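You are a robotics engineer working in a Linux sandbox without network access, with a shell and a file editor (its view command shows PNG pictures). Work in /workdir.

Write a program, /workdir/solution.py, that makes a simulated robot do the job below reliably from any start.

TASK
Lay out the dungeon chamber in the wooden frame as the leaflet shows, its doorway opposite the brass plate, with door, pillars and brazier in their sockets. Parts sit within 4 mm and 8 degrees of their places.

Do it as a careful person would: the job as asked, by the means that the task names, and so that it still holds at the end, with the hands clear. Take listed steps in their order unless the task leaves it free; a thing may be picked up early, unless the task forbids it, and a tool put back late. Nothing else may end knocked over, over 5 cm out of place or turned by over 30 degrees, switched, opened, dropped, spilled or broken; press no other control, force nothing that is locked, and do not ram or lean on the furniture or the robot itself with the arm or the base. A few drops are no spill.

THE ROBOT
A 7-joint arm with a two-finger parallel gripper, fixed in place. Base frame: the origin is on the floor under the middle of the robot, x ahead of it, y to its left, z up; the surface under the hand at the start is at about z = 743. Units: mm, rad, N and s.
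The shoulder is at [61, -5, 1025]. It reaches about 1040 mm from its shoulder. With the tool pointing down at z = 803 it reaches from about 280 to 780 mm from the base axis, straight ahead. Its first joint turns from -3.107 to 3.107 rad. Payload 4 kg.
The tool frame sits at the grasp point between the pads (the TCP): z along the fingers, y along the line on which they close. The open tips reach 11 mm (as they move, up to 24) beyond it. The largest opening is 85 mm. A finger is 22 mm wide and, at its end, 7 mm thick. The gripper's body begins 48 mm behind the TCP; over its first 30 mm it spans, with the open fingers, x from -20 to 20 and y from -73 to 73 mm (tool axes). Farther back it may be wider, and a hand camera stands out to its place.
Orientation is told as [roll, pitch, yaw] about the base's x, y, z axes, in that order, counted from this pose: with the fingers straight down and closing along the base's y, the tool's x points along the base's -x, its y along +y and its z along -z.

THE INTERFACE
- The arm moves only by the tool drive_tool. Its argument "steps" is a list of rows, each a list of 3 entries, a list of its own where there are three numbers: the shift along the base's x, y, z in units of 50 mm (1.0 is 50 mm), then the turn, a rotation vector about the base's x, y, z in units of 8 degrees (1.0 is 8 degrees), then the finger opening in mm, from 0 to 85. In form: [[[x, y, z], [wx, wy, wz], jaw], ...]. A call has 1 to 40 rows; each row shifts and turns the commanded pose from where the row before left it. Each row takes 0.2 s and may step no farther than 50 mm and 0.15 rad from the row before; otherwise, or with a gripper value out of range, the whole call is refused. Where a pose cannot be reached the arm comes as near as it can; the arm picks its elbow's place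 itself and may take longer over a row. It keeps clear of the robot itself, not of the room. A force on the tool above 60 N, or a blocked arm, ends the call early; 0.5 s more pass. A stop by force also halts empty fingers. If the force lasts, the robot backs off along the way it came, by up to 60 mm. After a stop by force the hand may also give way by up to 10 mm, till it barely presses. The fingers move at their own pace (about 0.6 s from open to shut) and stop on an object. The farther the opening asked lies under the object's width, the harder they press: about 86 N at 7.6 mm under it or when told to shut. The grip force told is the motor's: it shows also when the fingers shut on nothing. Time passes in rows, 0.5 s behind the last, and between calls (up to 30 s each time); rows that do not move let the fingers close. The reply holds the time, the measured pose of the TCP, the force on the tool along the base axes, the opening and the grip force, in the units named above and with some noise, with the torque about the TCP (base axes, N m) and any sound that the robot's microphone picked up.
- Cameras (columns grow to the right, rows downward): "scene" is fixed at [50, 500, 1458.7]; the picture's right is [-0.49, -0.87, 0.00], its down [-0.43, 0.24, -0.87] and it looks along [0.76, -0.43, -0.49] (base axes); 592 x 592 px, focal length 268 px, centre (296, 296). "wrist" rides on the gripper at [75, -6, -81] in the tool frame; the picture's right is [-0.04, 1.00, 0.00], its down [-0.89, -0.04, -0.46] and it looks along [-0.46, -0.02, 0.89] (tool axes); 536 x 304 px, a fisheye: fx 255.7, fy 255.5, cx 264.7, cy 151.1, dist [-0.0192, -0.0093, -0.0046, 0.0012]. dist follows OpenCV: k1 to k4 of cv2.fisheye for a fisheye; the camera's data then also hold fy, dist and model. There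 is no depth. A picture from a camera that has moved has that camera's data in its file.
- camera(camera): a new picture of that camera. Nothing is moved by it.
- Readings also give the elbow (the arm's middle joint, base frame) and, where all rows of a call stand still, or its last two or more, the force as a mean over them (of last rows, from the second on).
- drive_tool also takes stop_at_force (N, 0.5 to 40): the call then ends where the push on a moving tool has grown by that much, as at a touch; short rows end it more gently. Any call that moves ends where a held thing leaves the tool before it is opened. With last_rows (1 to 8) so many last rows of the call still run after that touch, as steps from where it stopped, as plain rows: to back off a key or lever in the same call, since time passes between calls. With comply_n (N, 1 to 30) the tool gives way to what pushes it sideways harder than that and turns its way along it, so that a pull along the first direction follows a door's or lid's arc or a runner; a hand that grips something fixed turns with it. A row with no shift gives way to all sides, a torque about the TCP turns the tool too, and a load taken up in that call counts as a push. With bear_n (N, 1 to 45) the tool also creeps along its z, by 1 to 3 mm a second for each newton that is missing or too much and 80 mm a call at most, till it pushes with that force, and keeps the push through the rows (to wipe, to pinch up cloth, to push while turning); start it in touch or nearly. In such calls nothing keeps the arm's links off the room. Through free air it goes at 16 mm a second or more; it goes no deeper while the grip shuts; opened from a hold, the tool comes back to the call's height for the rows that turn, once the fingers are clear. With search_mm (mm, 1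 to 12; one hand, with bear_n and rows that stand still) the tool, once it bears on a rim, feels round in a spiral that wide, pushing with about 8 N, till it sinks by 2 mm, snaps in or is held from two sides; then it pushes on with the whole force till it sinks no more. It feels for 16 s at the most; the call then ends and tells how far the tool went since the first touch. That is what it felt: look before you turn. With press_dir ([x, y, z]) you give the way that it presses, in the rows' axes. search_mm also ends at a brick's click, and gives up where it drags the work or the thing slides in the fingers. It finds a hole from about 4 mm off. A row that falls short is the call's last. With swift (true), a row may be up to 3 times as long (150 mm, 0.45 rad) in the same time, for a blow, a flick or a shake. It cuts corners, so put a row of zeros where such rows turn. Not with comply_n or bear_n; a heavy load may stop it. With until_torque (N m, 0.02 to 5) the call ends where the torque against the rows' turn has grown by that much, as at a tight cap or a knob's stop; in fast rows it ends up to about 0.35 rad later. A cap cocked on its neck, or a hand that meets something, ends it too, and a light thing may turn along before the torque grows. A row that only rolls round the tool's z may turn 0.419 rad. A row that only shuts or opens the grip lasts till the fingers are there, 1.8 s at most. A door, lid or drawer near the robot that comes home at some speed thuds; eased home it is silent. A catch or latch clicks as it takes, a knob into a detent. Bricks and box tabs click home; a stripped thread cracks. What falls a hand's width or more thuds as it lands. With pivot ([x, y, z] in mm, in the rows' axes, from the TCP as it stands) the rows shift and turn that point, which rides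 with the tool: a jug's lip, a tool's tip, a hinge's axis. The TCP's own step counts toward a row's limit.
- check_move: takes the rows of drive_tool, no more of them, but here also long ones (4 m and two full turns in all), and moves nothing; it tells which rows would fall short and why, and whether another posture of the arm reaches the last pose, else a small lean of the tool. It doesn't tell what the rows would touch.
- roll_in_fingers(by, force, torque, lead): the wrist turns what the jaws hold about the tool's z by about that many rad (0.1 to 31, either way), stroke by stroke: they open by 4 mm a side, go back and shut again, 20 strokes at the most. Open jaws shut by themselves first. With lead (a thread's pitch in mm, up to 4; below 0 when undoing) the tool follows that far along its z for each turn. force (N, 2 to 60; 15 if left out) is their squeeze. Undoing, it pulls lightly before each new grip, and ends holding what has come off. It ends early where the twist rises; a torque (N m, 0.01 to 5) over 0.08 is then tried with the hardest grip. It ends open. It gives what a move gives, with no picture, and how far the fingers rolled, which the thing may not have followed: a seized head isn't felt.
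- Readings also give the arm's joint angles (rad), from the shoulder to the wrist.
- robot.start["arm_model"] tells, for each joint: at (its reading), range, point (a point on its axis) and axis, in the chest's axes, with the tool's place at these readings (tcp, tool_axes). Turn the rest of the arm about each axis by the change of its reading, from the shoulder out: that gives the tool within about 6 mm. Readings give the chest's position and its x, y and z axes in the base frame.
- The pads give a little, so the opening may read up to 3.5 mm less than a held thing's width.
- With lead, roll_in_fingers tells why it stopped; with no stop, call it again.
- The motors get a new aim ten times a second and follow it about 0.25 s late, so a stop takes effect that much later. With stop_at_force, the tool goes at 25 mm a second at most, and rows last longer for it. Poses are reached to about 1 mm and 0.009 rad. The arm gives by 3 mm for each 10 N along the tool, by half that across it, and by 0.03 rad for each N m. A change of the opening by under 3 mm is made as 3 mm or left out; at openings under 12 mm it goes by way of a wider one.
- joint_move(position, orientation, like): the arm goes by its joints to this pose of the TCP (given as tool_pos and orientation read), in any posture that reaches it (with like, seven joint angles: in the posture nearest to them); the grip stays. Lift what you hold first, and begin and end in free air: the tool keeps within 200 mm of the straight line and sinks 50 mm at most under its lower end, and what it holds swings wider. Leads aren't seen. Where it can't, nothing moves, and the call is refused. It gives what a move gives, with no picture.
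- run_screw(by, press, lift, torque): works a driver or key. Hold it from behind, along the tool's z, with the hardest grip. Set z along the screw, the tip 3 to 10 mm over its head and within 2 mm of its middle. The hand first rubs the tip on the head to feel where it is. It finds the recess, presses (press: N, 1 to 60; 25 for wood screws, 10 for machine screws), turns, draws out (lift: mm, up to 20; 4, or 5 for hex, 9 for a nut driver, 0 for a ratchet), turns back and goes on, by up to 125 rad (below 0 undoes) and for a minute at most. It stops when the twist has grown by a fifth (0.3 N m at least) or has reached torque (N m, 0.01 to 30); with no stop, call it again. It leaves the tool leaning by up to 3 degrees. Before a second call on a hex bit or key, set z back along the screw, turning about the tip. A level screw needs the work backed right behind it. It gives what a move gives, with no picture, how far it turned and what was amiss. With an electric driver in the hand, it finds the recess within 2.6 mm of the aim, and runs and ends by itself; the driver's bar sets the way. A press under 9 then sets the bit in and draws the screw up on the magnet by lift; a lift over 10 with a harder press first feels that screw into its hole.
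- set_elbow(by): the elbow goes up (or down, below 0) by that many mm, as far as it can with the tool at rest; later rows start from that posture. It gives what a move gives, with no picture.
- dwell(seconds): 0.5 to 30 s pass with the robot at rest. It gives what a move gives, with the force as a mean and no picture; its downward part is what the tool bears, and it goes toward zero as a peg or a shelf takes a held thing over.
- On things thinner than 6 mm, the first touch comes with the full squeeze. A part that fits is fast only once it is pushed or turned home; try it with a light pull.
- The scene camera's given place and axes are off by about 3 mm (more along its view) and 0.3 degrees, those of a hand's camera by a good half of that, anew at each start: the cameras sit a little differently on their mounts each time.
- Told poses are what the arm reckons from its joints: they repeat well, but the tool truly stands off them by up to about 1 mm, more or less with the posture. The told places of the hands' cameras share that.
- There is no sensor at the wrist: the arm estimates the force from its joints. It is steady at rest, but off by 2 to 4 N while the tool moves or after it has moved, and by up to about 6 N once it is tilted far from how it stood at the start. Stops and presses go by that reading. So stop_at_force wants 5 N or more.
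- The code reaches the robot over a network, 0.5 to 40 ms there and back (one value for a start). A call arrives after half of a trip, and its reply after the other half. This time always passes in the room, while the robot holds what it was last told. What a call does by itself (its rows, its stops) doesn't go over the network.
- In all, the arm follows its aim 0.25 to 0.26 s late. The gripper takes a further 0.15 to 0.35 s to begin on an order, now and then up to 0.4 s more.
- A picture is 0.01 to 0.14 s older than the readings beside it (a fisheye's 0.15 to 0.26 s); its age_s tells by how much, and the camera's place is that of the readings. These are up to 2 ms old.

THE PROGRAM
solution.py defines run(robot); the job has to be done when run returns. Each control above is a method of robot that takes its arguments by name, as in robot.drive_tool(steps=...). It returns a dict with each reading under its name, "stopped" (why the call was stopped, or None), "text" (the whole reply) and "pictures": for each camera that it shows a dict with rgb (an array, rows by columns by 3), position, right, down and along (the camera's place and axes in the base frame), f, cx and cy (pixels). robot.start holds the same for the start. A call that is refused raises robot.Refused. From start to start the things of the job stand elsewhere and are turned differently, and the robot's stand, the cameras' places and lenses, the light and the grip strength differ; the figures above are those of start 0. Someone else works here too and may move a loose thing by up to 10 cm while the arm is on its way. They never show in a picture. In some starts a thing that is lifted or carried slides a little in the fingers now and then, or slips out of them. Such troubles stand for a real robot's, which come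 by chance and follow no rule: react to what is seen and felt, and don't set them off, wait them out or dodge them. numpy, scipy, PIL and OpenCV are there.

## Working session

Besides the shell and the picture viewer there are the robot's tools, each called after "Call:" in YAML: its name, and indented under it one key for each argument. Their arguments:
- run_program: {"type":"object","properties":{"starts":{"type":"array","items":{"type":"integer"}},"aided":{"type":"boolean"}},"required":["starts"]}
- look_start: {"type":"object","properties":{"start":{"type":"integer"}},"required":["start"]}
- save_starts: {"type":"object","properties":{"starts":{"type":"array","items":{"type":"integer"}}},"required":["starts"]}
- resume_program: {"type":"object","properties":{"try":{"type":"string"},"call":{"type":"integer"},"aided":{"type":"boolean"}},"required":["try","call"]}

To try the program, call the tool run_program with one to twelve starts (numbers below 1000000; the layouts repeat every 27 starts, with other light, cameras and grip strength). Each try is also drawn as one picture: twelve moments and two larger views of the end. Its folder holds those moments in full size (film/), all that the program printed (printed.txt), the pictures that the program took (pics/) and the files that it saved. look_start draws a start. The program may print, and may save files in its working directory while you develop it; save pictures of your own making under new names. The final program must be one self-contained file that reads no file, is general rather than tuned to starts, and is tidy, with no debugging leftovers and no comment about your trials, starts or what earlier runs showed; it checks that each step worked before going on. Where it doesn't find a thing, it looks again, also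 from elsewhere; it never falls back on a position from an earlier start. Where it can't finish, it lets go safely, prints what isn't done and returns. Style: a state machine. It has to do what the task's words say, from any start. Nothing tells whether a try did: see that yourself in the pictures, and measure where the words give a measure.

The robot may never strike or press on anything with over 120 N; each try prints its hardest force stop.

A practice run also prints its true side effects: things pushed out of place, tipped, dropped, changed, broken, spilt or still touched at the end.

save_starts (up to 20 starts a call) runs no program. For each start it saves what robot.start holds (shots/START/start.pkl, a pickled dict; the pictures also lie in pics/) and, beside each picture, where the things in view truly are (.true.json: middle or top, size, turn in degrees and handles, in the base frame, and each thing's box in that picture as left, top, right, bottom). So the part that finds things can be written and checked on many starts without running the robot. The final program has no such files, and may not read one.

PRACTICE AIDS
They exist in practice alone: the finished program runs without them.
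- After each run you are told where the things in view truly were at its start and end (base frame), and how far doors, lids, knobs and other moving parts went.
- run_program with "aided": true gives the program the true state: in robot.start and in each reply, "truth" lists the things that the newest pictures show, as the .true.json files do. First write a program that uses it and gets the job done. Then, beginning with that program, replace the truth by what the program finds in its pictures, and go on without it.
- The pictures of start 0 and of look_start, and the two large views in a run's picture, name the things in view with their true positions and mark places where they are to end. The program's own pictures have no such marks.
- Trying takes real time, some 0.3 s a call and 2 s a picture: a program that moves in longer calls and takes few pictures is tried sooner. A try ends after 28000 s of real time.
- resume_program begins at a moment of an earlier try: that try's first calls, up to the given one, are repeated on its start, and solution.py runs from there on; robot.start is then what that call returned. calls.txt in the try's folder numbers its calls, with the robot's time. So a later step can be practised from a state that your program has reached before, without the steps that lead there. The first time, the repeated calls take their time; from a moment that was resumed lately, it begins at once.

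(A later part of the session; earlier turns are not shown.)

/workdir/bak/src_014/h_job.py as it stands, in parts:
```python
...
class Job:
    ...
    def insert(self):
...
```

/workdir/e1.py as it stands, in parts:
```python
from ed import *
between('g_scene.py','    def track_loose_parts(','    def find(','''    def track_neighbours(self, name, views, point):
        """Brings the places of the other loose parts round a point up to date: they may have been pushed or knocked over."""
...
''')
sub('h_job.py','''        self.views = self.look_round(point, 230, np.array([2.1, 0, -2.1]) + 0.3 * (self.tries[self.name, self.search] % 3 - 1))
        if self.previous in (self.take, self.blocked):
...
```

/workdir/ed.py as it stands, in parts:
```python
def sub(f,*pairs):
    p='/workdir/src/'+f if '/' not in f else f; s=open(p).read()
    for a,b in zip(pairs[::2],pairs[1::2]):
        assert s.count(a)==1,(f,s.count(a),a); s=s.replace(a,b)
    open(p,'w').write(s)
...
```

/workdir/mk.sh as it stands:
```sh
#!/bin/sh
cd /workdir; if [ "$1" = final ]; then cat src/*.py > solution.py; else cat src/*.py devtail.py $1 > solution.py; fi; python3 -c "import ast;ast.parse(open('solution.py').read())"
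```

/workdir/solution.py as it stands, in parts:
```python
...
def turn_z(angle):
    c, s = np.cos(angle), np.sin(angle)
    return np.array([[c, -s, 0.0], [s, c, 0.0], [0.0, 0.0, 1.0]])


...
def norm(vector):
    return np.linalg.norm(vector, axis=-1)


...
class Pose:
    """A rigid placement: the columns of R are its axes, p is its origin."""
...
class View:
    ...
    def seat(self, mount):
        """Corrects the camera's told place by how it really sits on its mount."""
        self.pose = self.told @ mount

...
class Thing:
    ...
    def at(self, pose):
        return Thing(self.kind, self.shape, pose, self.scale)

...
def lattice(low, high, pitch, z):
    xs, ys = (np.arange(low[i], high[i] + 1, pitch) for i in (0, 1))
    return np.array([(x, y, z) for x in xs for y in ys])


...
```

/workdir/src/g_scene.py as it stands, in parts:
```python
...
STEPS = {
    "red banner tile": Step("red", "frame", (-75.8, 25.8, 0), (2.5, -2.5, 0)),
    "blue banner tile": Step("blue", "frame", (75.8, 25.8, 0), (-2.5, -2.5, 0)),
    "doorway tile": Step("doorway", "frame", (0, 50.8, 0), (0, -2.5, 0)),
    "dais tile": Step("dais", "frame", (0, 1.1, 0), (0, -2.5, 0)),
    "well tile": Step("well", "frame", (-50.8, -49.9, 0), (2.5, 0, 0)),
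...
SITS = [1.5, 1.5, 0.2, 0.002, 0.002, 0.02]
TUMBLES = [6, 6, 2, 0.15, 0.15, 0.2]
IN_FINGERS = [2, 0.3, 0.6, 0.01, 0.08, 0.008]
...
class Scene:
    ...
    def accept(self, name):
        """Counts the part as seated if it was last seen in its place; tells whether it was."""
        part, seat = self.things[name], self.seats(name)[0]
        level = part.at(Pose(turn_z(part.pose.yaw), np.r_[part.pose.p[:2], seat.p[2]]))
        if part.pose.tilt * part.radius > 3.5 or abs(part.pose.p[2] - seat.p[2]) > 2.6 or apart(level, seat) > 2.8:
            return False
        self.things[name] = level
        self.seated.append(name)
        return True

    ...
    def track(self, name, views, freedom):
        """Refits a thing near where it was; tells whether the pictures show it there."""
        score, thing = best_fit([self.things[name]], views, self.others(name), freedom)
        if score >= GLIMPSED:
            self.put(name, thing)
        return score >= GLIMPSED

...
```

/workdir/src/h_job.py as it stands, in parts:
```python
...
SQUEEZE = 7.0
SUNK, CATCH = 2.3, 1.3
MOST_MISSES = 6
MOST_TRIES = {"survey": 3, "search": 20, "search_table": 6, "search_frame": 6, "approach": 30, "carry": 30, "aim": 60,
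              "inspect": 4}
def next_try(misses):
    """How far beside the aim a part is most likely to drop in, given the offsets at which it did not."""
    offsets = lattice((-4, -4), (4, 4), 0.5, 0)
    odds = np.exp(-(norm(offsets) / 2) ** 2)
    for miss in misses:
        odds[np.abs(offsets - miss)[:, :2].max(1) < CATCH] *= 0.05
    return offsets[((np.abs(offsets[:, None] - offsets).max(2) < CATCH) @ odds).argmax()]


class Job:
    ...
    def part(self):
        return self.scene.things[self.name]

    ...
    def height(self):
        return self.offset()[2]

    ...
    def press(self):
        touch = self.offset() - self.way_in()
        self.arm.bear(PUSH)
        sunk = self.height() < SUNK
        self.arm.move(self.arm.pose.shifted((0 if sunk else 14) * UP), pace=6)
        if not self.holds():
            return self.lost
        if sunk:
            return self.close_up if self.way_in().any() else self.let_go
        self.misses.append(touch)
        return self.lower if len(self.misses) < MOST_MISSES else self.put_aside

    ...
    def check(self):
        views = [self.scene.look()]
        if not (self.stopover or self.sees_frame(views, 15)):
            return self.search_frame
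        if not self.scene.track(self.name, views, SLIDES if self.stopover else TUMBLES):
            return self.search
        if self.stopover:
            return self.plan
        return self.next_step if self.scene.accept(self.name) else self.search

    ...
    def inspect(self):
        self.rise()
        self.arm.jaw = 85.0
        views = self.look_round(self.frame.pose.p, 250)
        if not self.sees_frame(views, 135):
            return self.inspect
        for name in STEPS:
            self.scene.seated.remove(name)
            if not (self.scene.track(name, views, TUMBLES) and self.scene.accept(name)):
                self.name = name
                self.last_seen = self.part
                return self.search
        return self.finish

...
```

```bash
cd /workdir && cat src/c_vision.py src/d_search.py
```

```text
# ---------------------------------------------------------------- pictures

# For each material: log(red/green), log(blue/green), log(brightness against the table's), and their spreads.
MATERIALS = {
    "paving": (0.0, 0.04, -0.55, 0.06, 0.07, 0.55), "wall": (0.0, 0.03, -0.65, 0.06, 0.08, 0.5),
    "mat": (-0.03, 0.07, -0.6, 0.1, 0.12, 0.3), "iron": (0.03, 0.0, -1.3, 0.12, 0.2, 0.55),
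    "sand": (0.05, -0.14, -0.2, 0.07, 0.11, 0.45), "wood": (0.24, -0.17, -0.75, 0.13, 0.2, 0.45),
    "brass": (0.17, -0.56, -0.4, 0.15, 0.3, 0.5), "flame": (0.52, -0.72, -0.65, 0.25, 0.36, 0.5),
    "red": (0.85, -0.05, -0.85, 0.4, 0.35, 0.7), "blue": (-0.27, 0.6, -0.7, 0.35, 0.3, 0.7),
    "water": (-0.9, 0.15, -0.7, 0.45, 0.2, 0.5), "paper": (0.02, -0.03, 0.1, 0.08, 0.09, 0.3),
    "ink": (0.01, 0.05, -0.8, 0.15, 0.15, 0.4)}
CHANNELS = {name: 8 + i for i, name in enumerate(MATERIALS)}
BORDER = 60


def likeness(tones, material):
    model = np.array(MATERIALS[material], np.float32)
    return np.exp(-0.5 * (((tones - model[:3]) / model[3:]) ** 2).sum(-1))


class View:
    """One picture with its camera."""

    def __init__(self, picture, mount=Pose(), in_the_way=()):
        self.rgb = np.ascontiguousarray(picture["rgb"], np.float32)
        self.told = Pose(np.stack([picture[k] for k in ("right", "down", "along")], 1), picture["position"])
        self.seat(mount)
        self.focal = np.array([picture["f"], picture.get("fy", picture["f"])])
        self.centre = np.array([picture["cx"], picture["cy"]]) - 0.5
        self.dist = np.r_[np.asarray(picture["dist"])[::-1], 1.0] if "dist" in picture else None
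        labels, _ = ndimage.label(self.rgb.max(2) <= 2)
        corners = [k for k in labels[[0, 0, -1, -1], [0, -1, 0, -1]] if k]
        self.usable = ndimage.binary_erosion(~np.isin(labels, corners), iterations=4)
        self.clear, self.in_the_way = self.usable, []
        self.block(in_the_way)
        self.level = np.log(np.percentile(self.rgb[self.clear], 75, axis=0) + 8)
        self.cast = self.level - self.level.mean() - [0.1, 0.02, -0.12]
        self.grain = np.percentile(np.sqrt(np.abs(self.slopes()))[self.clear], 35)

    def seat(self, mount):
        """Corrects the camera's told place by how it really sits on its mount."""
        self.pose = self.told @ mount

    def block(self, things):
        """Notes things that ride with the camera and hide part of this picture."""
        self.in_the_way += things
        self.clear = self.clear & ~self.outline(things)

    def project(self, points):
        q = (np.asarray(points) - self.pose.p) @ self.pose.R
        if self.dist is None:
            return self.centre + self.focal * q[..., :2] / np.maximum(q[..., 2:], 1e-3)
        r = norm(q[..., :2]) + 1e-9
        angle = np.minimum(np.arctan2(r, q[..., 2]), 1.5)
        return self.centre + self.focal * q[..., :2] * (angle * np.polyval(self.dist, angle ** 2) / r)[..., None]

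    def rays(self, pixels):
        q = (np.asarray(pixels, float) - self.centre) / self.focal
        r = norm(q) + 1e-9
        angle = np.arctan(r)
        if self.dist is not None:
            for _ in range(8):
                angle = r / np.polyval(self.dist, angle ** 2)
        return np.concatenate([q * (np.sin(angle) / r)[..., None], np.cos(angle)[..., None]], -1) @ self.pose.R.T

    def covers(self, pixels):
        u, v = np.moveaxis(np.rint(pixels).astype(int), -1, 0)
        rows, columns = self.usable.shape
        return self.usable[v.clip(0, rows - 1), u.clip(0, columns - 1)]

    def colours(self, pixels):
        grid = pixels.reshape(len(pixels), -1, 2).astype(np.float32)
        found = cv2.remap(self.rgb, grid, None, cv2.INTER_CUBIC, borderMode=cv2.BORDER_REPLICATE)
        return found.reshape(pixels.shape[:-1] + (3,))

    def tones(self, colours):
        """Colours in the terms of MATERIALS, without the warm tint that the table lends to shade."""
        t = (np.log(colours.clip(0) + 8) - self.level.mean() - self.cast).astype(np.float32)
        light = t.mean(-1)
        return np.stack([t[..., 0] - t[..., 1] + 0.05 * light, t[..., 2] - t[..., 1] - 0.12 * light, light], -1)

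    def slopes(self):
        """The colour gradient of each pixel, squared as a complex number."""
        smooth = cv2.GaussianBlur(2 * np.sqrt(self.rgb + 20), (0, 0), 0.8)
        dx, dy = (cv2.Sobel(smooth, cv2.CV_32F, *order, scale=0.125) for order in ((1, 0), (0, 1)))
        return ((dx + 1j * dy) ** 2).sum(2)

    def outline(self, things):
        mask = np.zeros(self.rgb.shape[:2], np.uint8)
        for thing in things:
            for solid in thing.shape.solids:
                points = np.vstack([solid.points, [(e[0] + e[1]) / 2 for e in solid.edges]])
                pixels = np.rint(self.project(thing.to_room(points))).clip(-4000, 4000).astype(np.int32)
                cv2.fillConvexPoly(mask, cv2.convexHull(pixels), 1)
        return cv2.dilate(mask, np.ones((5, 5), np.uint8)) > 0

    def evidence(self, explained, blur):
        """Maps of edges in eight directions, of each material, and last of all that is not plain table."""
        slopes = self.slopes()
        fresh = self.clear & ~self.outline(explained)
        slopes = fresh * slopes / (np.abs(slopes) + (3 * self.grain) ** 2 + 0.02)
        maps = [cv2.GaussianBlur((slopes * np.exp(-0.25j * np.pi * k)).real, (0, 0), blur) for k in range(8)]
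        tones = self.tones(cv2.GaussianBlur(self.rgb, (0, 0), 1))
        maps += [np.where(fresh, likeness(tones, material), 0.3) for material in MATERIALS]
        maps.append(cv2.GaussianBlur(np.abs(slopes) ** 2, (0, 0), 7))
        return np.pad((np.array(maps) * 100).astype(np.int8), ((0, 0), (BORDER, BORDER), (BORDER, BORDER)))


class Thing:
    """A shape at a place in the room."""

    def __init__(self, kind, shape, pose, scale):
        self.kind, self.shape, self.pose, self.scale = kind, shape, pose, scale

    def at(self, pose):
        return Thing(self.kind, self.shape, pose, self.scale)

    def to_room(self, points):
        return self.pose(np.asarray(points) * self.scale)

    def to_own(self, points):
        return (np.asarray(points) - self.pose.p) @ self.pose.R / self.scale

    @property
    def middle(self):
        return self.to_room(self.shape.middle)

    @property
    def radius(self):
        return self.shape.radius * self.scale

    def distance(self, points):
        return self.shape.distances(self.to_own(points)).min(1) * self.scale

    def hides(self, points, eye, margin):
        sight = unit(points - eye)
        to_middle = self.middle - eye
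        near = norm(to_middle - sight * (sight @ to_middle)[:, None]) < self.radius + margin
        hidden = np.zeros(len(points), bool)
        if near.any():
            hidden[near] = self.shape.hides(self.to_own(points[near]), self.to_own(eye), margin)
        return hidden


def in_sight(view, points, others):
    seen = view.covers(view.project(points))
    for other in view.in_the_way + list(others):
        seen &= ~other.hides(points, view.pose.p, 1.0)
    return seen


class EdgeMatch:
    """For each visible edge piece of a thing: how far off (pixels) the picture shows it, and how clearly."""

    def __init__(self, view, thing, others, reach):
        shape = thing.shape
        index = shape.edges_seen(thing.to_own(view.pose.p))
        points = thing.to_room(shape.points[index])
        half = shape.spans[index] @ thing.pose.R.T * thing.scale / 2
        span = view.project(points + half) - view.project(points - half)
        keep = in_sight(view, points, others) & (norm(span) > 1.0)
        self.hidden_length = norm(span[~keep]).sum()
        self.index, self.points, span = index[keep], points[keep], span[keep]
        self.length, self.along = norm(span), unit(span)
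        self.pixels = view.project(self.points)
        self.across = self.along[:, ::-1] * [1, -1]
        moved = view.project(self.points[:, None] + 0.1 * np.eye(3)) - self.pixels[:, None]
        self.gain = np.einsum("nkj,nj->nk", moved, self.across) / 0.1
        self.offset = self.contrast = self.weight = np.zeros(0)
        if keep.any():
            self._measure(view, span, shape.is_joint[self.index], reach)

    def _measure(self, view, span, is_joint, reach):
        steps = np.arange(-reach - 3, reach + 3.1, 0.5)
        along = np.linspace(-0.36, 0.36, 5)[:, None, None] * span[:, None, None]
        profile = view.colours(self.pixels[:, None, None] + along + steps[:, None] * self.across[:, None, None]).mean(1)
        level = profile.mean(2)
        strength = norm(profile[:, 6:-4] - profile[:, 4:-6])
        valley = np.minimum(level[:, 10:], level[:, :-10]) * 0.5 + (level[:, 10:] + level[:, :-10]) * 0.25 - level[:, 5:-5]
        strength[is_joint] = valley[is_joint].clip(0)
        steps = steps[5:-5]
        relative = strength / np.sqrt(level[:, 5:-5].clip(0) + 20)
        peak = (strength[:, 1:-1] >= strength[:, :-2]) & (strength[:, 1:-1] > strength[:, 2:])
        merit = peak * np.minimum(relative[:, 1:-1], 1.5 + 0.1 * relative[:, 1:-1]) * np.exp(-(steps[1:-1] / reach) ** 2)
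        row, best = np.arange(len(span)), merit.argmax(1) + 1
        a, b, c = strength[row, best - 1], strength[row, best], strength[row, best + 1]
        self.offset = steps[best] + 0.25 * ((c - a) / np.maximum(2 * b - a - c, 1e-6)).clip(-1, 1)
        self.contrast = relative[row, best] * peak[row, best - 1]
        self.weight = self.contrast ** 2 / (self.contrast ** 2 + 0.5) * np.minimum(self.length / 8, 1)
        self.weight *= np.where(self.neighbours(self) > 1, 0.1, 1.0)

    def neighbours(self, match):
        """For each piece: how many pieces of that match lie so close beside it that they blur into one."""
        between = match.pixels[None] - self.pixels[:, None]
        aside, ahead = (np.abs(np.einsum("ijk,ik->ij", between, way)) for way in (self.across, self.along))
        parallel = np.abs(self.across @ match.across.T) > 0.9
        return (parallel & (aside < 2.5) & (ahead < 0.3 * (self.length[:, None] + match.length))).sum(1)

    def pose_rows(self, about):
        return np.hstack([self.gain, np.cross(self.points - about, self.gain)])


def solve_robustly(rows, matches, reach, stiffness, moved):
    """One least-squares step, held back by springs, in which matches that stay far off lose their say."""
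    offsets, weights = np.hstack([m.offset for m in matches]), np.hstack([m.weight for m in matches])
    step = np.zeros(len(moved))
    for width in reach * np.array([0.8, 0.56, 0.4, 0.4]):
        w = weights / (1 + ((offsets - rows @ step) / width) ** 2) ** 2
        step = np.linalg.solve(rows.T @ (rows * w[:, None]) + np.diag(stiffness ** 2),
                               rows.T @ (w * offsets) - stiffness ** 2 * moved)
    return step


def fit(thing, views, others, freedom, reaches=(5, 3, 2, 2), about=None):
    """Moves a thing onto its edges in the pictures.

    freedom tells how far it may plausibly shift (mm) and turn (rad) along the axes of the pose 'about'.
    """
    about = about or Pose(p=thing.middle)
    axes = np.kron(np.eye(2), about.R)
    stiffness, moved = 0.7 / np.array(freedom), np.zeros(6)
    for reach in reaches:
        matches = [EdgeMatch(view, thing, others, reach) for view in views]
        step = solve_robustly(np.vstack([m.pose_rows(about.p) for m in matches]) @ axes, matches, reach, stiffness, moved)
        moved += step
        thing = thing.at(thing.pose.turned(about.R @ step[3:], about.p).shifted(about.R @ step[:3]))
        about = about.shifted(about.R @ step[:3])
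    return thing


def calibrate(frame, views, height_freedom, reaches):
    """Fits the frame's place and size together with the camera's seat on its mount, which it returns."""
    stiffness = 1 / np.r_[1.0, 1.0, 2.5, [0.0025] * 3, 10, 10, height_freedom, 0.3, 0.1]
    moved, mount = np.zeros(len(stiffness)), Pose()
    for view in views:
        view.seat(mount)
    for reach in reaches:
        matches = [EdgeMatch(view, frame, [], reach) for view in views]
        rows = [np.c_[-m.pose_rows(view.pose.p) @ np.kron(np.eye(2), view.pose.R),
                      m.pose_rows(frame.pose.p)[:, [0, 1, 2, 5]],
                      ((m.points - frame.pose.p) * m.gain).sum(1) / frame.scale] for view, m in zip(views, matches)]
        step = solve_robustly(np.vstack(rows), matches, reach, stiffness, moved)
        moved += step
        mount = Pose(turn(moved[3:6]), moved[:3])
        frame.pose = Pose(turn_z(step[9]) @ frame.pose.R, frame.pose.p + step[6:9])
        frame.scale += step[10]
        for view in views:
            view.seat(mount)
    return mount


# ---------------------------------------------------------------- finding things

def agreement(thing, views, others, their_edges=None):
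    """How well (0 to 1) the pictures show the thing at its pose.

    Given the others' edges in each view, the test is stricter: only those edges count that nothing but this thing
    explains, and a single picture counts for less.
    """
    edges, colours, weights = [], {}, []
    for view in views:
        match = EdgeMatch(view, thing, others, 3)
        if match.length.sum() < 40:
            continue
        clearness = match.contrast ** 2 / (match.contrast ** 2 + (3 * view.grain) ** 2 + 0.02)
        allowed = np.maximum(0.8, 0.55 * norm(match.gain))
        if their_edges:
            clearness *= sum(map(match.neighbours, their_edges[view])) == 0
            clearness *= match.length.sum() / (match.length.sum() + match.hidden_length) * min(1, 0.7 * len(views))
        edges.append(np.average(clearness * np.exp(-(match.offset / allowed) ** 2), weights=match.length))
        weights.append(match.length.sum())
        index = thing.shape.spots_seen(thing.to_own(view.pose.p))
        index = index[in_sight(view, thing.to_room(thing.shape.spots[index]), others)]
        for material in set(thing.shape.spot_materials[index]):
            spots = thing.shape.spots[index[thing.shape.spot_materials[index] == material]]
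            tones = view.tones(view.colours(view.project(thing.to_room(spots))))
            colours.setdefault(material, []).extend(likeness(tones, material))
    if not edges or not colours:
        return 0.0
    colour = np.average([np.mean(c) for c in colours.values()], weights=[len(c) ** 0.5 for c in colours.values()])
    return np.average(edges, weights=weights) * min(1.0, 2.5 * colour) ** 0.5


def best_fit(guesses, views, others, freedom, about=None, their_edges=None):
    """Fits each guess; returns the agreement and the fit that the pictures bear out best, in doubt the first."""
    results = []
    for guess in guesses:
        near = views_of(guess.middle, views, 4) or views[-1:]
        thing = fit(guess, near, others, freedom, (5, 4, 3, 2, 2), about)
        results.append((agreement(thing, near, others, their_edges), thing))
    return max(results, key=lambda entry: entry[0] + 0.03 * (entry is results[0]), default=(0.0, None))


def views_of(point, views, count):
    """The nearest views with a clear sight of the point."""
    def clear(view):
        pixel = view.project(point)
        return view.covers(pixel) and view.clear[round(pixel[1]), round(pixel[0])]
    return sorted(filter(clear, views), key=lambda view: norm(view.pose.p - point))[:count]


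class Search:
    """Tries a thing at many places and turns against what the known things leave unexplained in some pictures."""

    def __init__(self, views, known, blur=1.0):
        self.views = views
        self.maps = {view: view.evidence(known, blur) for view in views}

    def busy(self, point):
        views = views_of(point, self.views, 3)
        levels = [self.maps[view][-1][tuple(np.rint(view.project(point))[::-1].astype(int) + BORDER)] for view in views]
        return np.median(levels) if levels else 0

    def candidates(self, thing, middles, turns, step):
        """For a square of ten steps round each of the middles: the best score, and the thing as it stands for it."""
        shifts = step * np.array([(x - 4.5, y - 4.5, 0) for x in range(10) for y in range(10)])
        found = []
        for middle in middles:
            views = views_of(middle, self.views, 3)
            if views:
                scores = sum(self._scores(view, thing, middle, turns, shifts) for view in views) / (len(views) + 0.3)
                i, j = np.unravel_index(scores.argmax(), scores.shape)
                origin = middle + shifts[j] - turns[i] @ thing.shape.middle * thing.scale
                found.append((scores[i, j], thing.at(Pose(turns[i], origin))))
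        return found

    def _scores(self, view, thing, middle, turns, shifts):
        shape, maps = thing.shape, self.maps[view]
        aspects = [shape.aspect(shape.middle + eye) for eye in (view.pose.p - middle) @ turns]
        edges, spots = (np.array(part) for part in zip(*aspects))
        place = turns.transpose(0, 2, 1) * thing.scale
        points = middle + (np.hstack([shape.points[edges], shape.spots[spots]]) - shape.middle) @ place
        pixels = view.project(points)
        count = edges.shape[1]
        span = view.project(points[:, :count] + 0.1 * shape.spans[edges] @ place) - pixels[:, :count]
        direction = np.rint(np.arctan2(span[..., 0], -span[..., 1]) * 8 / np.pi).astype(int) % 8
        channel = np.hstack([direction, np.array([CHANNELS[m] for m in shape.spot_materials])[spots]])
        _, rows, columns = maps.shape
        cells = (np.rint(pixels).astype(int) + BORDER).clip(0, [columns - 1, rows - 1]) @ [1, columns]
        moves = np.rint(view.project(middle + shifts) - view.project(middle)).astype(int) @ [1, columns]
        values = maps.take((channel * rows * columns + cells)[..., None] + moves, mode="clip")
        return values[:, :count].mean(1, dtype=np.float32) + 0.4 * values[:, count:].mean(1, dtype=np.float32)


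def likeliest(candidates, count):
    return [thing for _, thing in sorted(candidates, key=lambda entry: -entry[0])[:count]]


def square(middle, reach):
    return middle[:2] - reach, middle[:2] + reach


def lattice(low, high, pitch, z):
    xs, ys = (np.arange(low[i], high[i] + 1, pitch) for i in (0, 1))
    return np.array([(x, y, z) for x in xs for y in ys])


def yaws(first, last, count, rest=np.eye(3)):
    return np.array([turn_z(angle) @ rest for angle in np.linspace(first, last, count, endpoint=False)])


def frame_candidates(search, scales, origins, turns, step):
    """For each size the pose that suits the frame best, the most likely first."""
    frames = [Thing("frame", SHAPES["frame"], Pose(), scale) for scale in scales]
    found = [search.candidates(frame, origins + frame.middle, turns, step) for frame in frames]
    return likeliest([max(entries, key=lambda entry: entry[0]) for entries in found if entries], len(scales))


def spot_frame(views, table, scales):
    """The frame's rough place, or None."""
    origins = lattice((400, -300), (820, 420), 60, table)
    return next(iter(frame_candidates(Search(views, [], 3.0), scales, origins, yaws(0, np.pi, 36), 6)), None)


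def measure_frame(rough, views, height_doubt):
    """The frame's agreement, its exact place and size, and the camera's seat, from views all round it."""
    heights = rough.pose.p[2] + np.arange(-height_doubt, height_doubt + 1, 6)
    origins = np.vstack([lattice(*square(rough.pose.p, 12), 24, z) for z in heights])
    turns = yaws(rough.pose.yaw - 0.1, rough.pose.yaw + 0.125, 9)
    results = [(0.0, None, Pose())]
    for frame in frame_candidates(Search(views, [], 1.5), np.arange(0.88, 1.13, 0.02), origins, turns, 2.4)[:5]:
        mount = calibrate(frame, views, height_doubt + 0.01, (5, 4, 3, 2, 2))
        results.append((agreement(frame, views, []), frame, mount))
    return max(results, key=lambda entry: entry[0])


def with_plate_in_front(frame, views, others):
    """The frame turned so that its brass plate lies toward -y; None if neither long side shows one."""
    brass = []
    for side in (-1, 1):
        spots = frame.to_room([(x, side * y, RIM) for x in range(-33, 34, 6) for y in (81, 84, 87)])
        tones = np.vstack([v.tones(v.colours(v.project(spots)))[in_sight(v, spots, others)] for v in views])
        brass.append(np.median(tones @ [-1, -1, 1]) if len(tones) else np.nan)
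    if not abs(brass[0] - brass[1]) > 0.25:
        return None
    return frame if brass[0] > brass[1] else frame.at(frame.pose @ Pose(turn_z(np.pi)))


def find_leaflet(views, frame, table):
    """The room that the leaflet takes up on its stand, or None."""
    search = Search(views, [frame], 5.0)
    found = []
    for scale in (0.93, 0.97, 1.01, 1.05):
        leaflet = Thing("leaflet", SHAPES["leaflet"], Pose(), scale)
        middles = lattice((820, -350), (1120, 450), 100, table + leaflet.middle[2])
        found += likeliest(search.candidates(leaflet, middles, yaws(-2.1, -1.0, 22), 10), 1)
    fitted = [fit(leaflet, views, [frame], [20, 20, 0.1, 0.001, 0.001, 0.1], (10, 7, 4, 3)) for leaflet in found]
    best = max(fitted, key=lambda leaflet: agreement(leaflet, views, [frame]), default=None)
    return best and Thing("leaflet", LEAFLET_STAND, best.pose, best.scale)


@functools.lru_cache(maxsize=None)
def resting_poses(kind):
    """The different ways in which a part can lie on a level top, over the origin; the upright one first."""
    shape = SHAPES[kind]
    points = np.random.default_rng(0).uniform(shape.low, shape.high, (20000, 3))
    centre = points[shape.distances(points).min(1) < 0].mean(0)
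    hull = Solid(shape.corners)
    planes = hull.planes
    heights = -planes[:, :3] @ centre - planes[:, 3]
    areas = norm(np.cross(*np.diff(hull.triangles, axis=1).swapaxes(0, 1))) / 2
    rests = [Pose()]
    for i in np.argsort(heights):
        down = planes[i, :3]
        balanced = (heights - heights[i] * planes[:, :3] @ down).min() > -0.01
        broad = areas[hull.normals @ down > 0.999].sum() > 0.42 * heights[i] ** 2
        new = all((yaws(0, 2 * np.pi, SYMMETRY[kind]) @ down @ rest.R[2]).min() > -0.94 for rest in rests)
        if balanced and broad and new:
            R = Rotation.align_vectors([-UP], [down])[0].as_matrix()
            rests.append(Pose(R, np.r_[-(R @ shape.middle)[:2], -planes[i, 3]]))
    return sorted(rests, key=lambda rest: rest.tilt)
```

```bash
cd /workdir && cat src/e_arm.py src/f_grasps.py; cat tr.sh ts.sh ms.sh ed.py
```

```text
# ---------------------------------------------------------------- the arm

TOOL_DOWN = np.diag([-1.0, 1.0, -1.0])
CAMERA_OUTWARD = np.diag([1.0, -1.0, -1.0])
LOWEST_JOINTS = np.array([-2.0, 0.1, -1.0, 0.2, -1.6, 0.25, -2.9])
HIGHEST_JOINTS = np.array([2.0, 2.1, 1.0, 2.45, 1.6, 2.0, 2.9])
GIVE = 0.4  # mm for each newton


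def hand_axes(heading, lean=0.0):
    """Tool axes with the camera on the side of the heading; with a lean above 0 the fingers point that way too."""
    return turn_z(heading) @ turn_y(-lean) @ CAMERA_OUTWARD


def heading_and_tilt(axes):
    """Splits tool axes into a turn about the vertical and a tilt that follows it."""
    R = axes @ CAMERA_OUTWARD
    heading = np.arctan2(R[1, 0] - R[0, 1], R[0, 0] + R[1, 1])
    return heading, turn_vector(R @ turn_z(-heading))


class Arm:
    """Moves the tool and keeps the last readings."""

    def __init__(self, robot):
        self.robot = robot
        start = robot.start
        model = start["arm_model"]
        chest = Pose(np.array(start["chest axes"]).T, start["chest position"])
        joints = chest(model["point"])
        self.shoulder = np.r_[joints[0, :2], joints[1, 2]]
        self.upper_arm, self.forearm = norm(joints[3] - joints[1]), norm(joints[5] - joints[3])
        self.span = self.upper_arm + self.forearm - 12
        self.hand_length = norm(chest(model["tcp"]) - joints[5])
        self.jaw = min(85.0, start["width"])
        self._note(start)
        self.aim = self.pose

    def _note(self, reply):
        self.pose = Pose(Rotation.from_euler("xyz", reply["orientation"]).as_matrix() @ TOOL_DOWN, reply["tool_pos"])
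        self.joints = np.array(reply["joint angles"])
        self.width = reply["width"]
        self.force = np.array(reply["force"])
        self.stopped = bool(reply.get("stopped"))

    def wrist(self, pose):
        return pose.p - pose.R[:, 2] * self.hand_length - self.shoulder

    def bearing(self, pose):
        x, y, _ = self.wrist(pose)
        return np.arctan2(y, x)

    def posture(self, pose):
        """The joint angles for a pose within the arm's span, with the elbow up."""
        wrist, a, b = self.wrist(pose), self.upper_arm, self.forearm
        elbow = np.arccos(np.clip((wrist @ wrist - a * a - b * b) / (2 * a * b), -1, 1))
        shoulder = np.arctan2(norm(wrist[:2]), wrist[2]) - np.arctan2(b * np.sin(elbow), a + b * np.cos(elbow))
        R = (turn_z(self.bearing(pose)) @ turn_y(shoulder + elbow)).T @ pose.R
        return np.array([self.bearing(pose), shoulder, 0, elbow, -np.arctan2(R[1, 2], R[0, 2]),
                         np.arccos(np.clip(R[2, 2], -1, 1)), np.arctan2(R[2, 1], R[2, 0])])

    def reaches(self, pose):
        if norm(self.wrist(pose)) > self.span:
            return False
        joints = self.posture(pose)
        return bool(np.all((LOWEST_JOINTS < joints) & (joints < HIGHEST_JOINTS)))

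    def is_twisted(self):
        return np.abs(self.joints - self.posture(self.pose))[:6].max() > 1.0

    def untwist(self):
        """Takes the elbow-up posture at the present pose, if the joints can go there."""
        orientation = Rotation.from_matrix(self.pose.R @ TOOL_DOWN).as_euler("xyz")
        with contextlib.suppress(self.robot.Refused):
            self._note(self.robot.joint_move(position=self.pose.p.tolist(), orientation=orientation.tolist(),
                                             like=self.posture(self.pose).tolist()))
            self.aim = self.pose

    def eased(self, pose):
        """The pose, with the hand leaning outward as far as the arm's length requires."""
        for _ in range(10):
            wrist = self.wrist(pose)
            if norm(wrist) <= self.span:
                break
            lean = (norm(wrist) - self.span + 1) / self.hand_length
            pose = pose.turned(lean * unit(np.cross(wrist, UP)), pose.p)
        return pose

    def _wound_heading(self, pose, joints):
        """The pose's heading, counted on through as much of a turn as the joints have made."""
        roughly = self.bearing(pose) + joints[6] + joints[4] * np.cos(joints[5])
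        return roughly + wrap(heading_and_tilt(pose.R)[0] - roughly)

    def line(self, goal):
        """Poses on the straight way to the goal, turning the way that the last joint allows."""
        tilt, goal_tilt = heading_and_tilt(self.pose.R)[1], heading_and_tilt(goal.R)[1]
        heading = self._wound_heading(self.pose, self.joints)
        swing = self._wound_heading(goal, self.posture(goal)) - heading
        if abs(wrap(swing)) < 0.2 and norm(goal.p[:2] - self.pose.p[:2]) < 60:
            swing = wrap(swing)
        count = int(max(norm(goal.p - self.pose.p) / 40, (abs(swing) + norm(goal_tilt - tilt)) / 0.13)) + 1
        return [Pose(turn(tilt + (goal_tilt - tilt) * t) @ hand_axes(heading + swing * t),
                     self.pose.p + (goal.p - self.pose.p) * t) for t in np.arange(1, count + 1) / count]

    def follow(self, poses, pace=45.0, **options):
        """Drives through the poses, making up for what the last move missed; tells whether the last one was reached."""
        poses = [self.eased(pose) for pose in poses]
        rows = []
        for a, b in zip([self.aim] + poses, poses + poses[-1:]):
            shift, swing = b.p - a.p, turn_vector(b.R @ a.R.T)
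            count = int(max(norm(shift) / pace, norm(swing) / 0.145)) + 1
            rows += count * [[(shift / count / 50).tolist(), (np.degrees(swing) / count / 8).tolist(), self.jaw]]
        for first in range(0, len(rows), 40):
            reply = self.robot.drive_tool(steps=rows[first:first + 40], **options)
            self._note(reply)
            if self.stopped or "out of reach" in reply["text"]:
                self.aim = self.pose
                return False
        self.aim = poses[-1]
        if norm(self.pose.p - self.aim.p) > 2 and unit(self.pose.p - self.aim.p) @ self.force > 7:
            self.stopped = True
            return False
        too_small_to_mend = norm(turn_vector(self.aim.R @ self.pose.R.T)) < 0.007
        self.aim = Pose(self.aim.R if too_small_to_mend else self.pose.R, self.pose.p)
        return True

    def move(self, goal, **options):
        return self.follow(self.line(goal), **options)

    def bear(self, force):
        """Pushes straight down with that force, and goes on doing so."""
        self._note(self.robot.drive_tool(steps=self._still(5), bear_n=force, press_dir=[0, 0, -1]))
        self.aim = self.pose.shifted(-GIVE * force * UP)

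    def back_off(self):
        self.move(self.pose.shifted(-40 * self.pose.R[:, 2]), pace=12)

    def set_jaw(self, opening):
        self.jaw = float(np.clip(opening, 0, 85))
        self._note(self.robot.drive_tool(steps=self._still(3)))

    def _still(self, count):
        return count * [[[0, 0, 0], [0, 0, 0], self.jaw]]


# ---------------------------------------------------------------- taking hold

# A place where a part can be pinched: its middle, the line on which the fingers close, the width there, how far the
# tips should go past it, and a cost. What costs ROUGH or more only serves to fetch a part nearer or to stand it up.
Grip = namedtuple("Grip", "point closing width depth cost")
# One way to use a grip; the hold is the hand's pose in the part's axes.
Grasp = namedtuple("Grasp", "hold width opening cost")
ROUGH = 10
X, Y, Z = np.eye(3)
ALL_ROUND = [turn_z(k * np.pi / 4) @ X for k in range(4)]


def banner_grips(m):
    return [Grip((-19 * m, 5, 34), X, 9.8, 20, 0), Grip((5 * m, 43.4, 34), Y, 10.6, 20, 2),
            Grip((-19 * m, -35, 34), X, 9.8, 20, ROUGH), Grip((0, -38, 4.5), X, 2 * SHORT, 12, ROUGH + 4),
            Grip((0, 38, 4.5), X, 2 * SHORT, 12, ROUGH + 4)]


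def slab_grips(*places):
    return [Grip((x, 0, 4.5), Y, 2 * SHORT, 12, ROUGH + 4) for x in places]


GRIPS = {
    "red": banner_grips(1),
    "blue": banner_grips(-1),
    "doorway": [Grip((34, 19, 34), Y, 9.8, 20, 0), Grip((36.6, 19, 34), X, 24.4, 18, ROUGH),
                Grip((-34, 19, 34), Y, 9.8, 20, 0), Grip((-36.6, 19, 34), X, 24.4, 18, ROUGH),
                Grip((0, -14, 4.5), Z, PAVING, 12, ROUGH), *slab_grips(0)],
    "dais": [Grip((0, 0, 22), Y, 29.8, 8, 0), Grip((0, 0, 22), X, 43.8, 8, 1), *slab_grips(38, -38),
             *[Grip((40 * m, 14 * n, 4.5), Z, PAVING, 12, ROUGH) for m in (1, -1) for n in (1, -1)]],
    "well": [Grip((-44, 0, 34), X, 9.8, 20, 0), Grip((6, 0, 22), Y, 34, 10.5, 2), *slab_grips(38, -38)],
    "stair": [Grip((20, 0, 28), Y, 32, 15, 0), Grip((33, 0, 35), X, 31.6, 3, ROUGH), *slab_grips(38, -38),
              *[Grip((-34, 14 * n, 4.5), Z, PAVING, 12, ROUGH) for n in (1, -1)]],
    "door": [Grip((0, 0, 44), Y, 9.7, 20, 0), Grip((0, 0, 28), X, 44, 16, ROUGH), Grip((0, 0, 29), Z, 58.2, 8, ROUGH + 8)],
    "pillar": [*[Grip((0, 0, z), line, 17.7, 19, cost) for line in (X, Y) for z, cost in ((51.8, 0), (5, ROUGH + 4))],
               *[Grip((0, 0, 29), line, 14.7, 10, ROUGH + 4) for line in ALL_ROUND], Grip((0, 0, 28), Z, 56, 8, ROUGH + 8)],
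    "brazier": [*[Grip((0, 0, 27), line, 22.9, 17, k % 2) for k, line in enumerate(ALL_ROUND)],
                *[Grip((0, 0, 6), line, 18, 8, ROUGH + 4) for line in (X, Y)], Grip((0, 0, 22.5), Z, 45, 8, ROUGH + 20)]}


def hand(pose, opening):
    return [Thing("fingers", fingers(round(opening)), pose, 1.0), Thing("hand", HAND_BACK, pose, 1.0)]


def clearance(things, others):
    """About how near (mm) any of the things comes to any of the others."""
    gaps = [first.distance(second.to_room(second.shape.points)).min()
            for a, b in itertools.product(things, others) if norm(a.middle - b.middle) < a.radius + b.radius + 20
            for first, second in ((a, b), (b, a))]
    return min(gaps, default=20.0)


def lowest(things):
    return min(thing.to_room(thing.shape.corners)[:, 2].min() for thing in things)


def highest(thing):
    return thing.to_room(thing.shape.corners)[:, 2].max()


def grasps(part):
    """Ways to take a part as it lies, the best first."""
    found, down = [], -part.pose.R[2]
    for grip, side in itertools.product(GRIPS[part.kind], (1, -1)):
        closing, width = side * grip.closing, grip.width * part.scale
        if abs(closing @ down) > 0.8:
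            continue
        across = unit(np.cross(closing, down))
        upright = np.stack([across, closing, np.cross(across, closing)], 1)
        depths = np.linspace(2, grip.depth * part.scale, 5)
        for lean in np.arange(-7, 8) * 0.13:
            R = upright @ turn_y(lean)
            camera_dip = max(0, R[:, 0] @ down - 0.45)
            tilt_cost = 22 * abs(lean) + 10 * (closing @ down) ** 2 + 80 * camera_dip
            for depth, aside, room in itertools.product(depths, (0, 5, -5, 8, -8), (14, 7)):
                hold = Pose(R, part.scale * np.array(grip.point) + R @ [aside, 0, depth - tip_reach(width)])
                cost = grip.cost + tilt_cost + 8 * (1 - depth / depths[-1]) + abs(aside) + 14 - room
                found.append(Grasp(hold, width, width + room, round(cost, 2)))
    return sorted(found, key=lambda grasp: grasp.cost)


class Planner:
    """Chooses grasps that the arm reaches and that leave the hand clear of everything else."""

    def __init__(self, arm, table, obstacles, seats, spots, failed_holds):
        self.arm, self.table, self.obstacles, self.seats, self.spots = arm, table, obstacles, seats, spots
        self.failed_holds = failed_holds
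        self.reaches, self.has_room = (functools.lru_cache(maxsize=None)(test) for test in (self._reaches, self._has_room))

    def _reaches(self, part, grasp):
        pose = part.pose @ grasp.hold
        return self.arm.reaches(pose.shifted(50 * UP)) and self.arm.reaches(pose)

    def _has_room(self, part, grasp):
        tips, back = hand(part.pose @ grasp.hold, grasp.opening)
        return (lowest([tips]) > self.table + 2 and lowest([back]) > self.table + 12
                and clearance([tips, back], [part]) > 1.5
                and clearance([tips], self.obstacles) > 1.5 and clearance([back], self.obstacles) > 12)

    def _untried(self, part, grasp):
        pose = part.pose @ grasp.hold
        return all(norm(pose.p - old.p) > 7 or norm(turn_vector(pose.R @ old.R.T)) > 0.2 for old in self.failed_holds)

    def suits(self, grasp, part, there, most_lean):
        return (there.pose.R[2] @ grasp.hold.R[:, 2] < -np.cos(most_lean)
                and self.reaches(part, grasp) and self._reaches(there, grasp) and self._untried(part, grasp)
                and self.has_room(part, grasp) and self._has_room(there, grasp))

    def direct(self, part):
        """A grasp with which the part can go straight into one of the seats, and that seat's number; or None."""
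        def twist(option):
            return sum(self.arm.posture(pose @ option[0].hold)[6] ** 2 for pose in (part.pose, self.seats[option[1]]))
        for _, equals in itertools.groupby(grasps(part), key=lambda grasp: grasp.cost):
            options = [(grasp, seat) for grasp in equals if grasp.cost < ROUGH for seat in range(len(self.seats))]
            for grasp, seat in sorted(options, key=twist):
                if self.suits(grasp, part, part.at(self.seats[seat]), 0.45):
                    return grasp, seat
        return None

    def stopover(self, part, least_gain=-0.8):
        """A grasp and a pose on the table, nearer or more upright, from which the part can go on; or None."""
        ways = grasps(part)
        for there in self._put_down(part, max(part.pose.tilt - least_gain, 0)):
            grasp = next((grasp for grasp in ways if self.suits(grasp, part, there, 0.95)), None)
            if grasp and (self.stopover(there, 0.3) if there.pose.tilt else self.direct(there)):
                return grasp, there.pose
        return None

    def parking(self, part, grasp):
        """A pose on the table in which a part that is held with this grasp can be left; or None."""
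        places = self._put_down(part, part.pose.tilt + 0.1)
        return next((there.pose for there in places if self.suits(grasp, there, there, 0.95)), None)

    def _put_down(self, part, most_tilt):
        """The part, in each way in which it can be put on a free spot."""
        rests = [rest for rest in resting_poses(part.kind) if rest.tilt <= most_tilt]
        for rest, spot, eighths in itertools.product(rests, self.spots, (0, 1, -1, 2, -2, 3, -3, 4)):
            yield part.at(Pose(turn_z(part.pose.yaw + eighths * np.pi / 4), spot) @ Pose(rest.R, rest.p * part.scale))
#!/bin/sh
# tr.sh RUN [from-pattern] : compact trace
awk -v p="${2:-.}" '$0~p{f=1} f' runs/$1/trace.txt | grep -v -E "move|jaw|held q0.00" | awk '/^[A-Z]/{printf "\n%s",$0; next}{printf " |%s",$0}' | sed -E 's/  */ /g; s/ d \[[^]]*\] \[[^]]*\]//g; s/ t [0-9]+ cpu/ cpu/; s/ misses$//' | cut -c1-${3:-200}
#!/bin/sh
./tr.sh $1 "${2:-.}" 400 | grep -E "^(SEARCH|PLAN|PRESS|INSPECT|PUT|LOST|GIVE|Trace)" | sed -E 's/hold \[[^]]*\]//; s/ q \[[^]]*\]//; s/ F \[.*//; s/see [a-z ]*//; s/stopover None//; s/ banner//; s/ tile//' | cut -c1-120
#!/bin/sh
# ms.sh RUN: the aims that were followed by misses
./tr.sh $1 . 400 | sed -E 's/ (banner )?tile//g; s/ cpu [0-9]+//; s/see //g; s/True //g; s/\| frame[^|]*//; s/ F \[[^]]*\]//' | awk '/^PLAN/{a="";b="";n=0} /^AIM/{b=a;a=$0} /^LOWER/{n++; if(n==1)f=$0; if(n==2){print b; print a; printf "%s", f} if(n>=2){sub(/.*offset/,"");sub(/misses.*/,"");printf "%s",$0}} /^(LET_GO|PUT_ASIDE|CLOSE_UP)/{if(n>=2)print " "$1; n=0}'
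def sub(f,*pairs):
    p='/workdir/src/'+f if '/' not in f else f; s=open(p).read()
    for a,b in zip(pairs[::2],pairs[1::2]):
        assert s.count(a)==1,(f,s.count(a),a); s=s.replace(a,b)
    open(p,'w').write(s)
def between(f,a,b,new):
    p='/workdir/src/'+f; s=open(p).read(); assert s.count(a)==1,(f,s.count(a),a); i=s.index(a); j=s.index(b,i+1) if b else len(s)
    open(p,'w').write(s[:i]+new+s[j:])
```

```bash
cd /workdir && python3 - <<'EOF'
from ed import *
sub('h_job.py',
'SUNK, CATCH = 2.3, 1.3\nMOST_MISSES = 6\n',
'SUNK_IN_FRAME, SUNK_IN_SOCKET = 4.2, 2.3\nCATCH = 0.9\nMOST_MISSES = 7\n',
'''    offsets = lattice((-4, -4), (4, 4), 0.5, 0)
    odds = np.exp(-(norm(offsets) / 2) ** 2)
''',
'''    offsets = lattice((-4, -4), (4, 4), 0.4, 0)
    odds = np.exp(-(norm(offsets) / 1.3) ** 2) + 0.03 * np.exp(-(norm(offsets) / 3) ** 2)
''',
'        sunk = self.height() < SUNK\n',
'        sunk = self.height() < (SUNK_IN_FRAME if STEPS[self.name].host == "frame" else SUNK_IN_SOCKET)\n',
'SLIDES if self.stopover else TUMBLES','SLIDES if self.stopover else ROCKS',
'self.scene.track(name, views, TUMBLES) and','self.scene.track(name, views, ROCKS) and')
sub('g_scene.py',
'TUMBLES = [','ROCKS = [6, 6, 2, 0.15, 0.15, 0.02]\nTUMBLES = [',
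'''        level = part.at(Pose(turn_z(part.pose.yaw), np.r_[part.pose.p[:2], seat.p[2]]))
''',
'''        level = part.at(Pose(turn_z(part.pose.yaw), seat.p))
        level.pose.p[:2] += (part.middle - level.middle)[:2]
''')
EOF
./mk.sh && python3 - <<'EOF'
import sys; sys.path.insert(0,'/workdir')
import solution as S, numpy as np
m=[]
for i in range(8):
    t=S.next_try(m); print(t); m.append(t)
EOF
```

```text
[-0. -0.  0.]
[0.8 0.8 0. ]
[-0.8 -0.8  0. ]
[-1.2  1.2  0. ]
[ 1.2 -1.2  0. ]
[0.4 2.  0. ]
[-2.  -0.4  0. ]
[2.  0.4 0. ]
```

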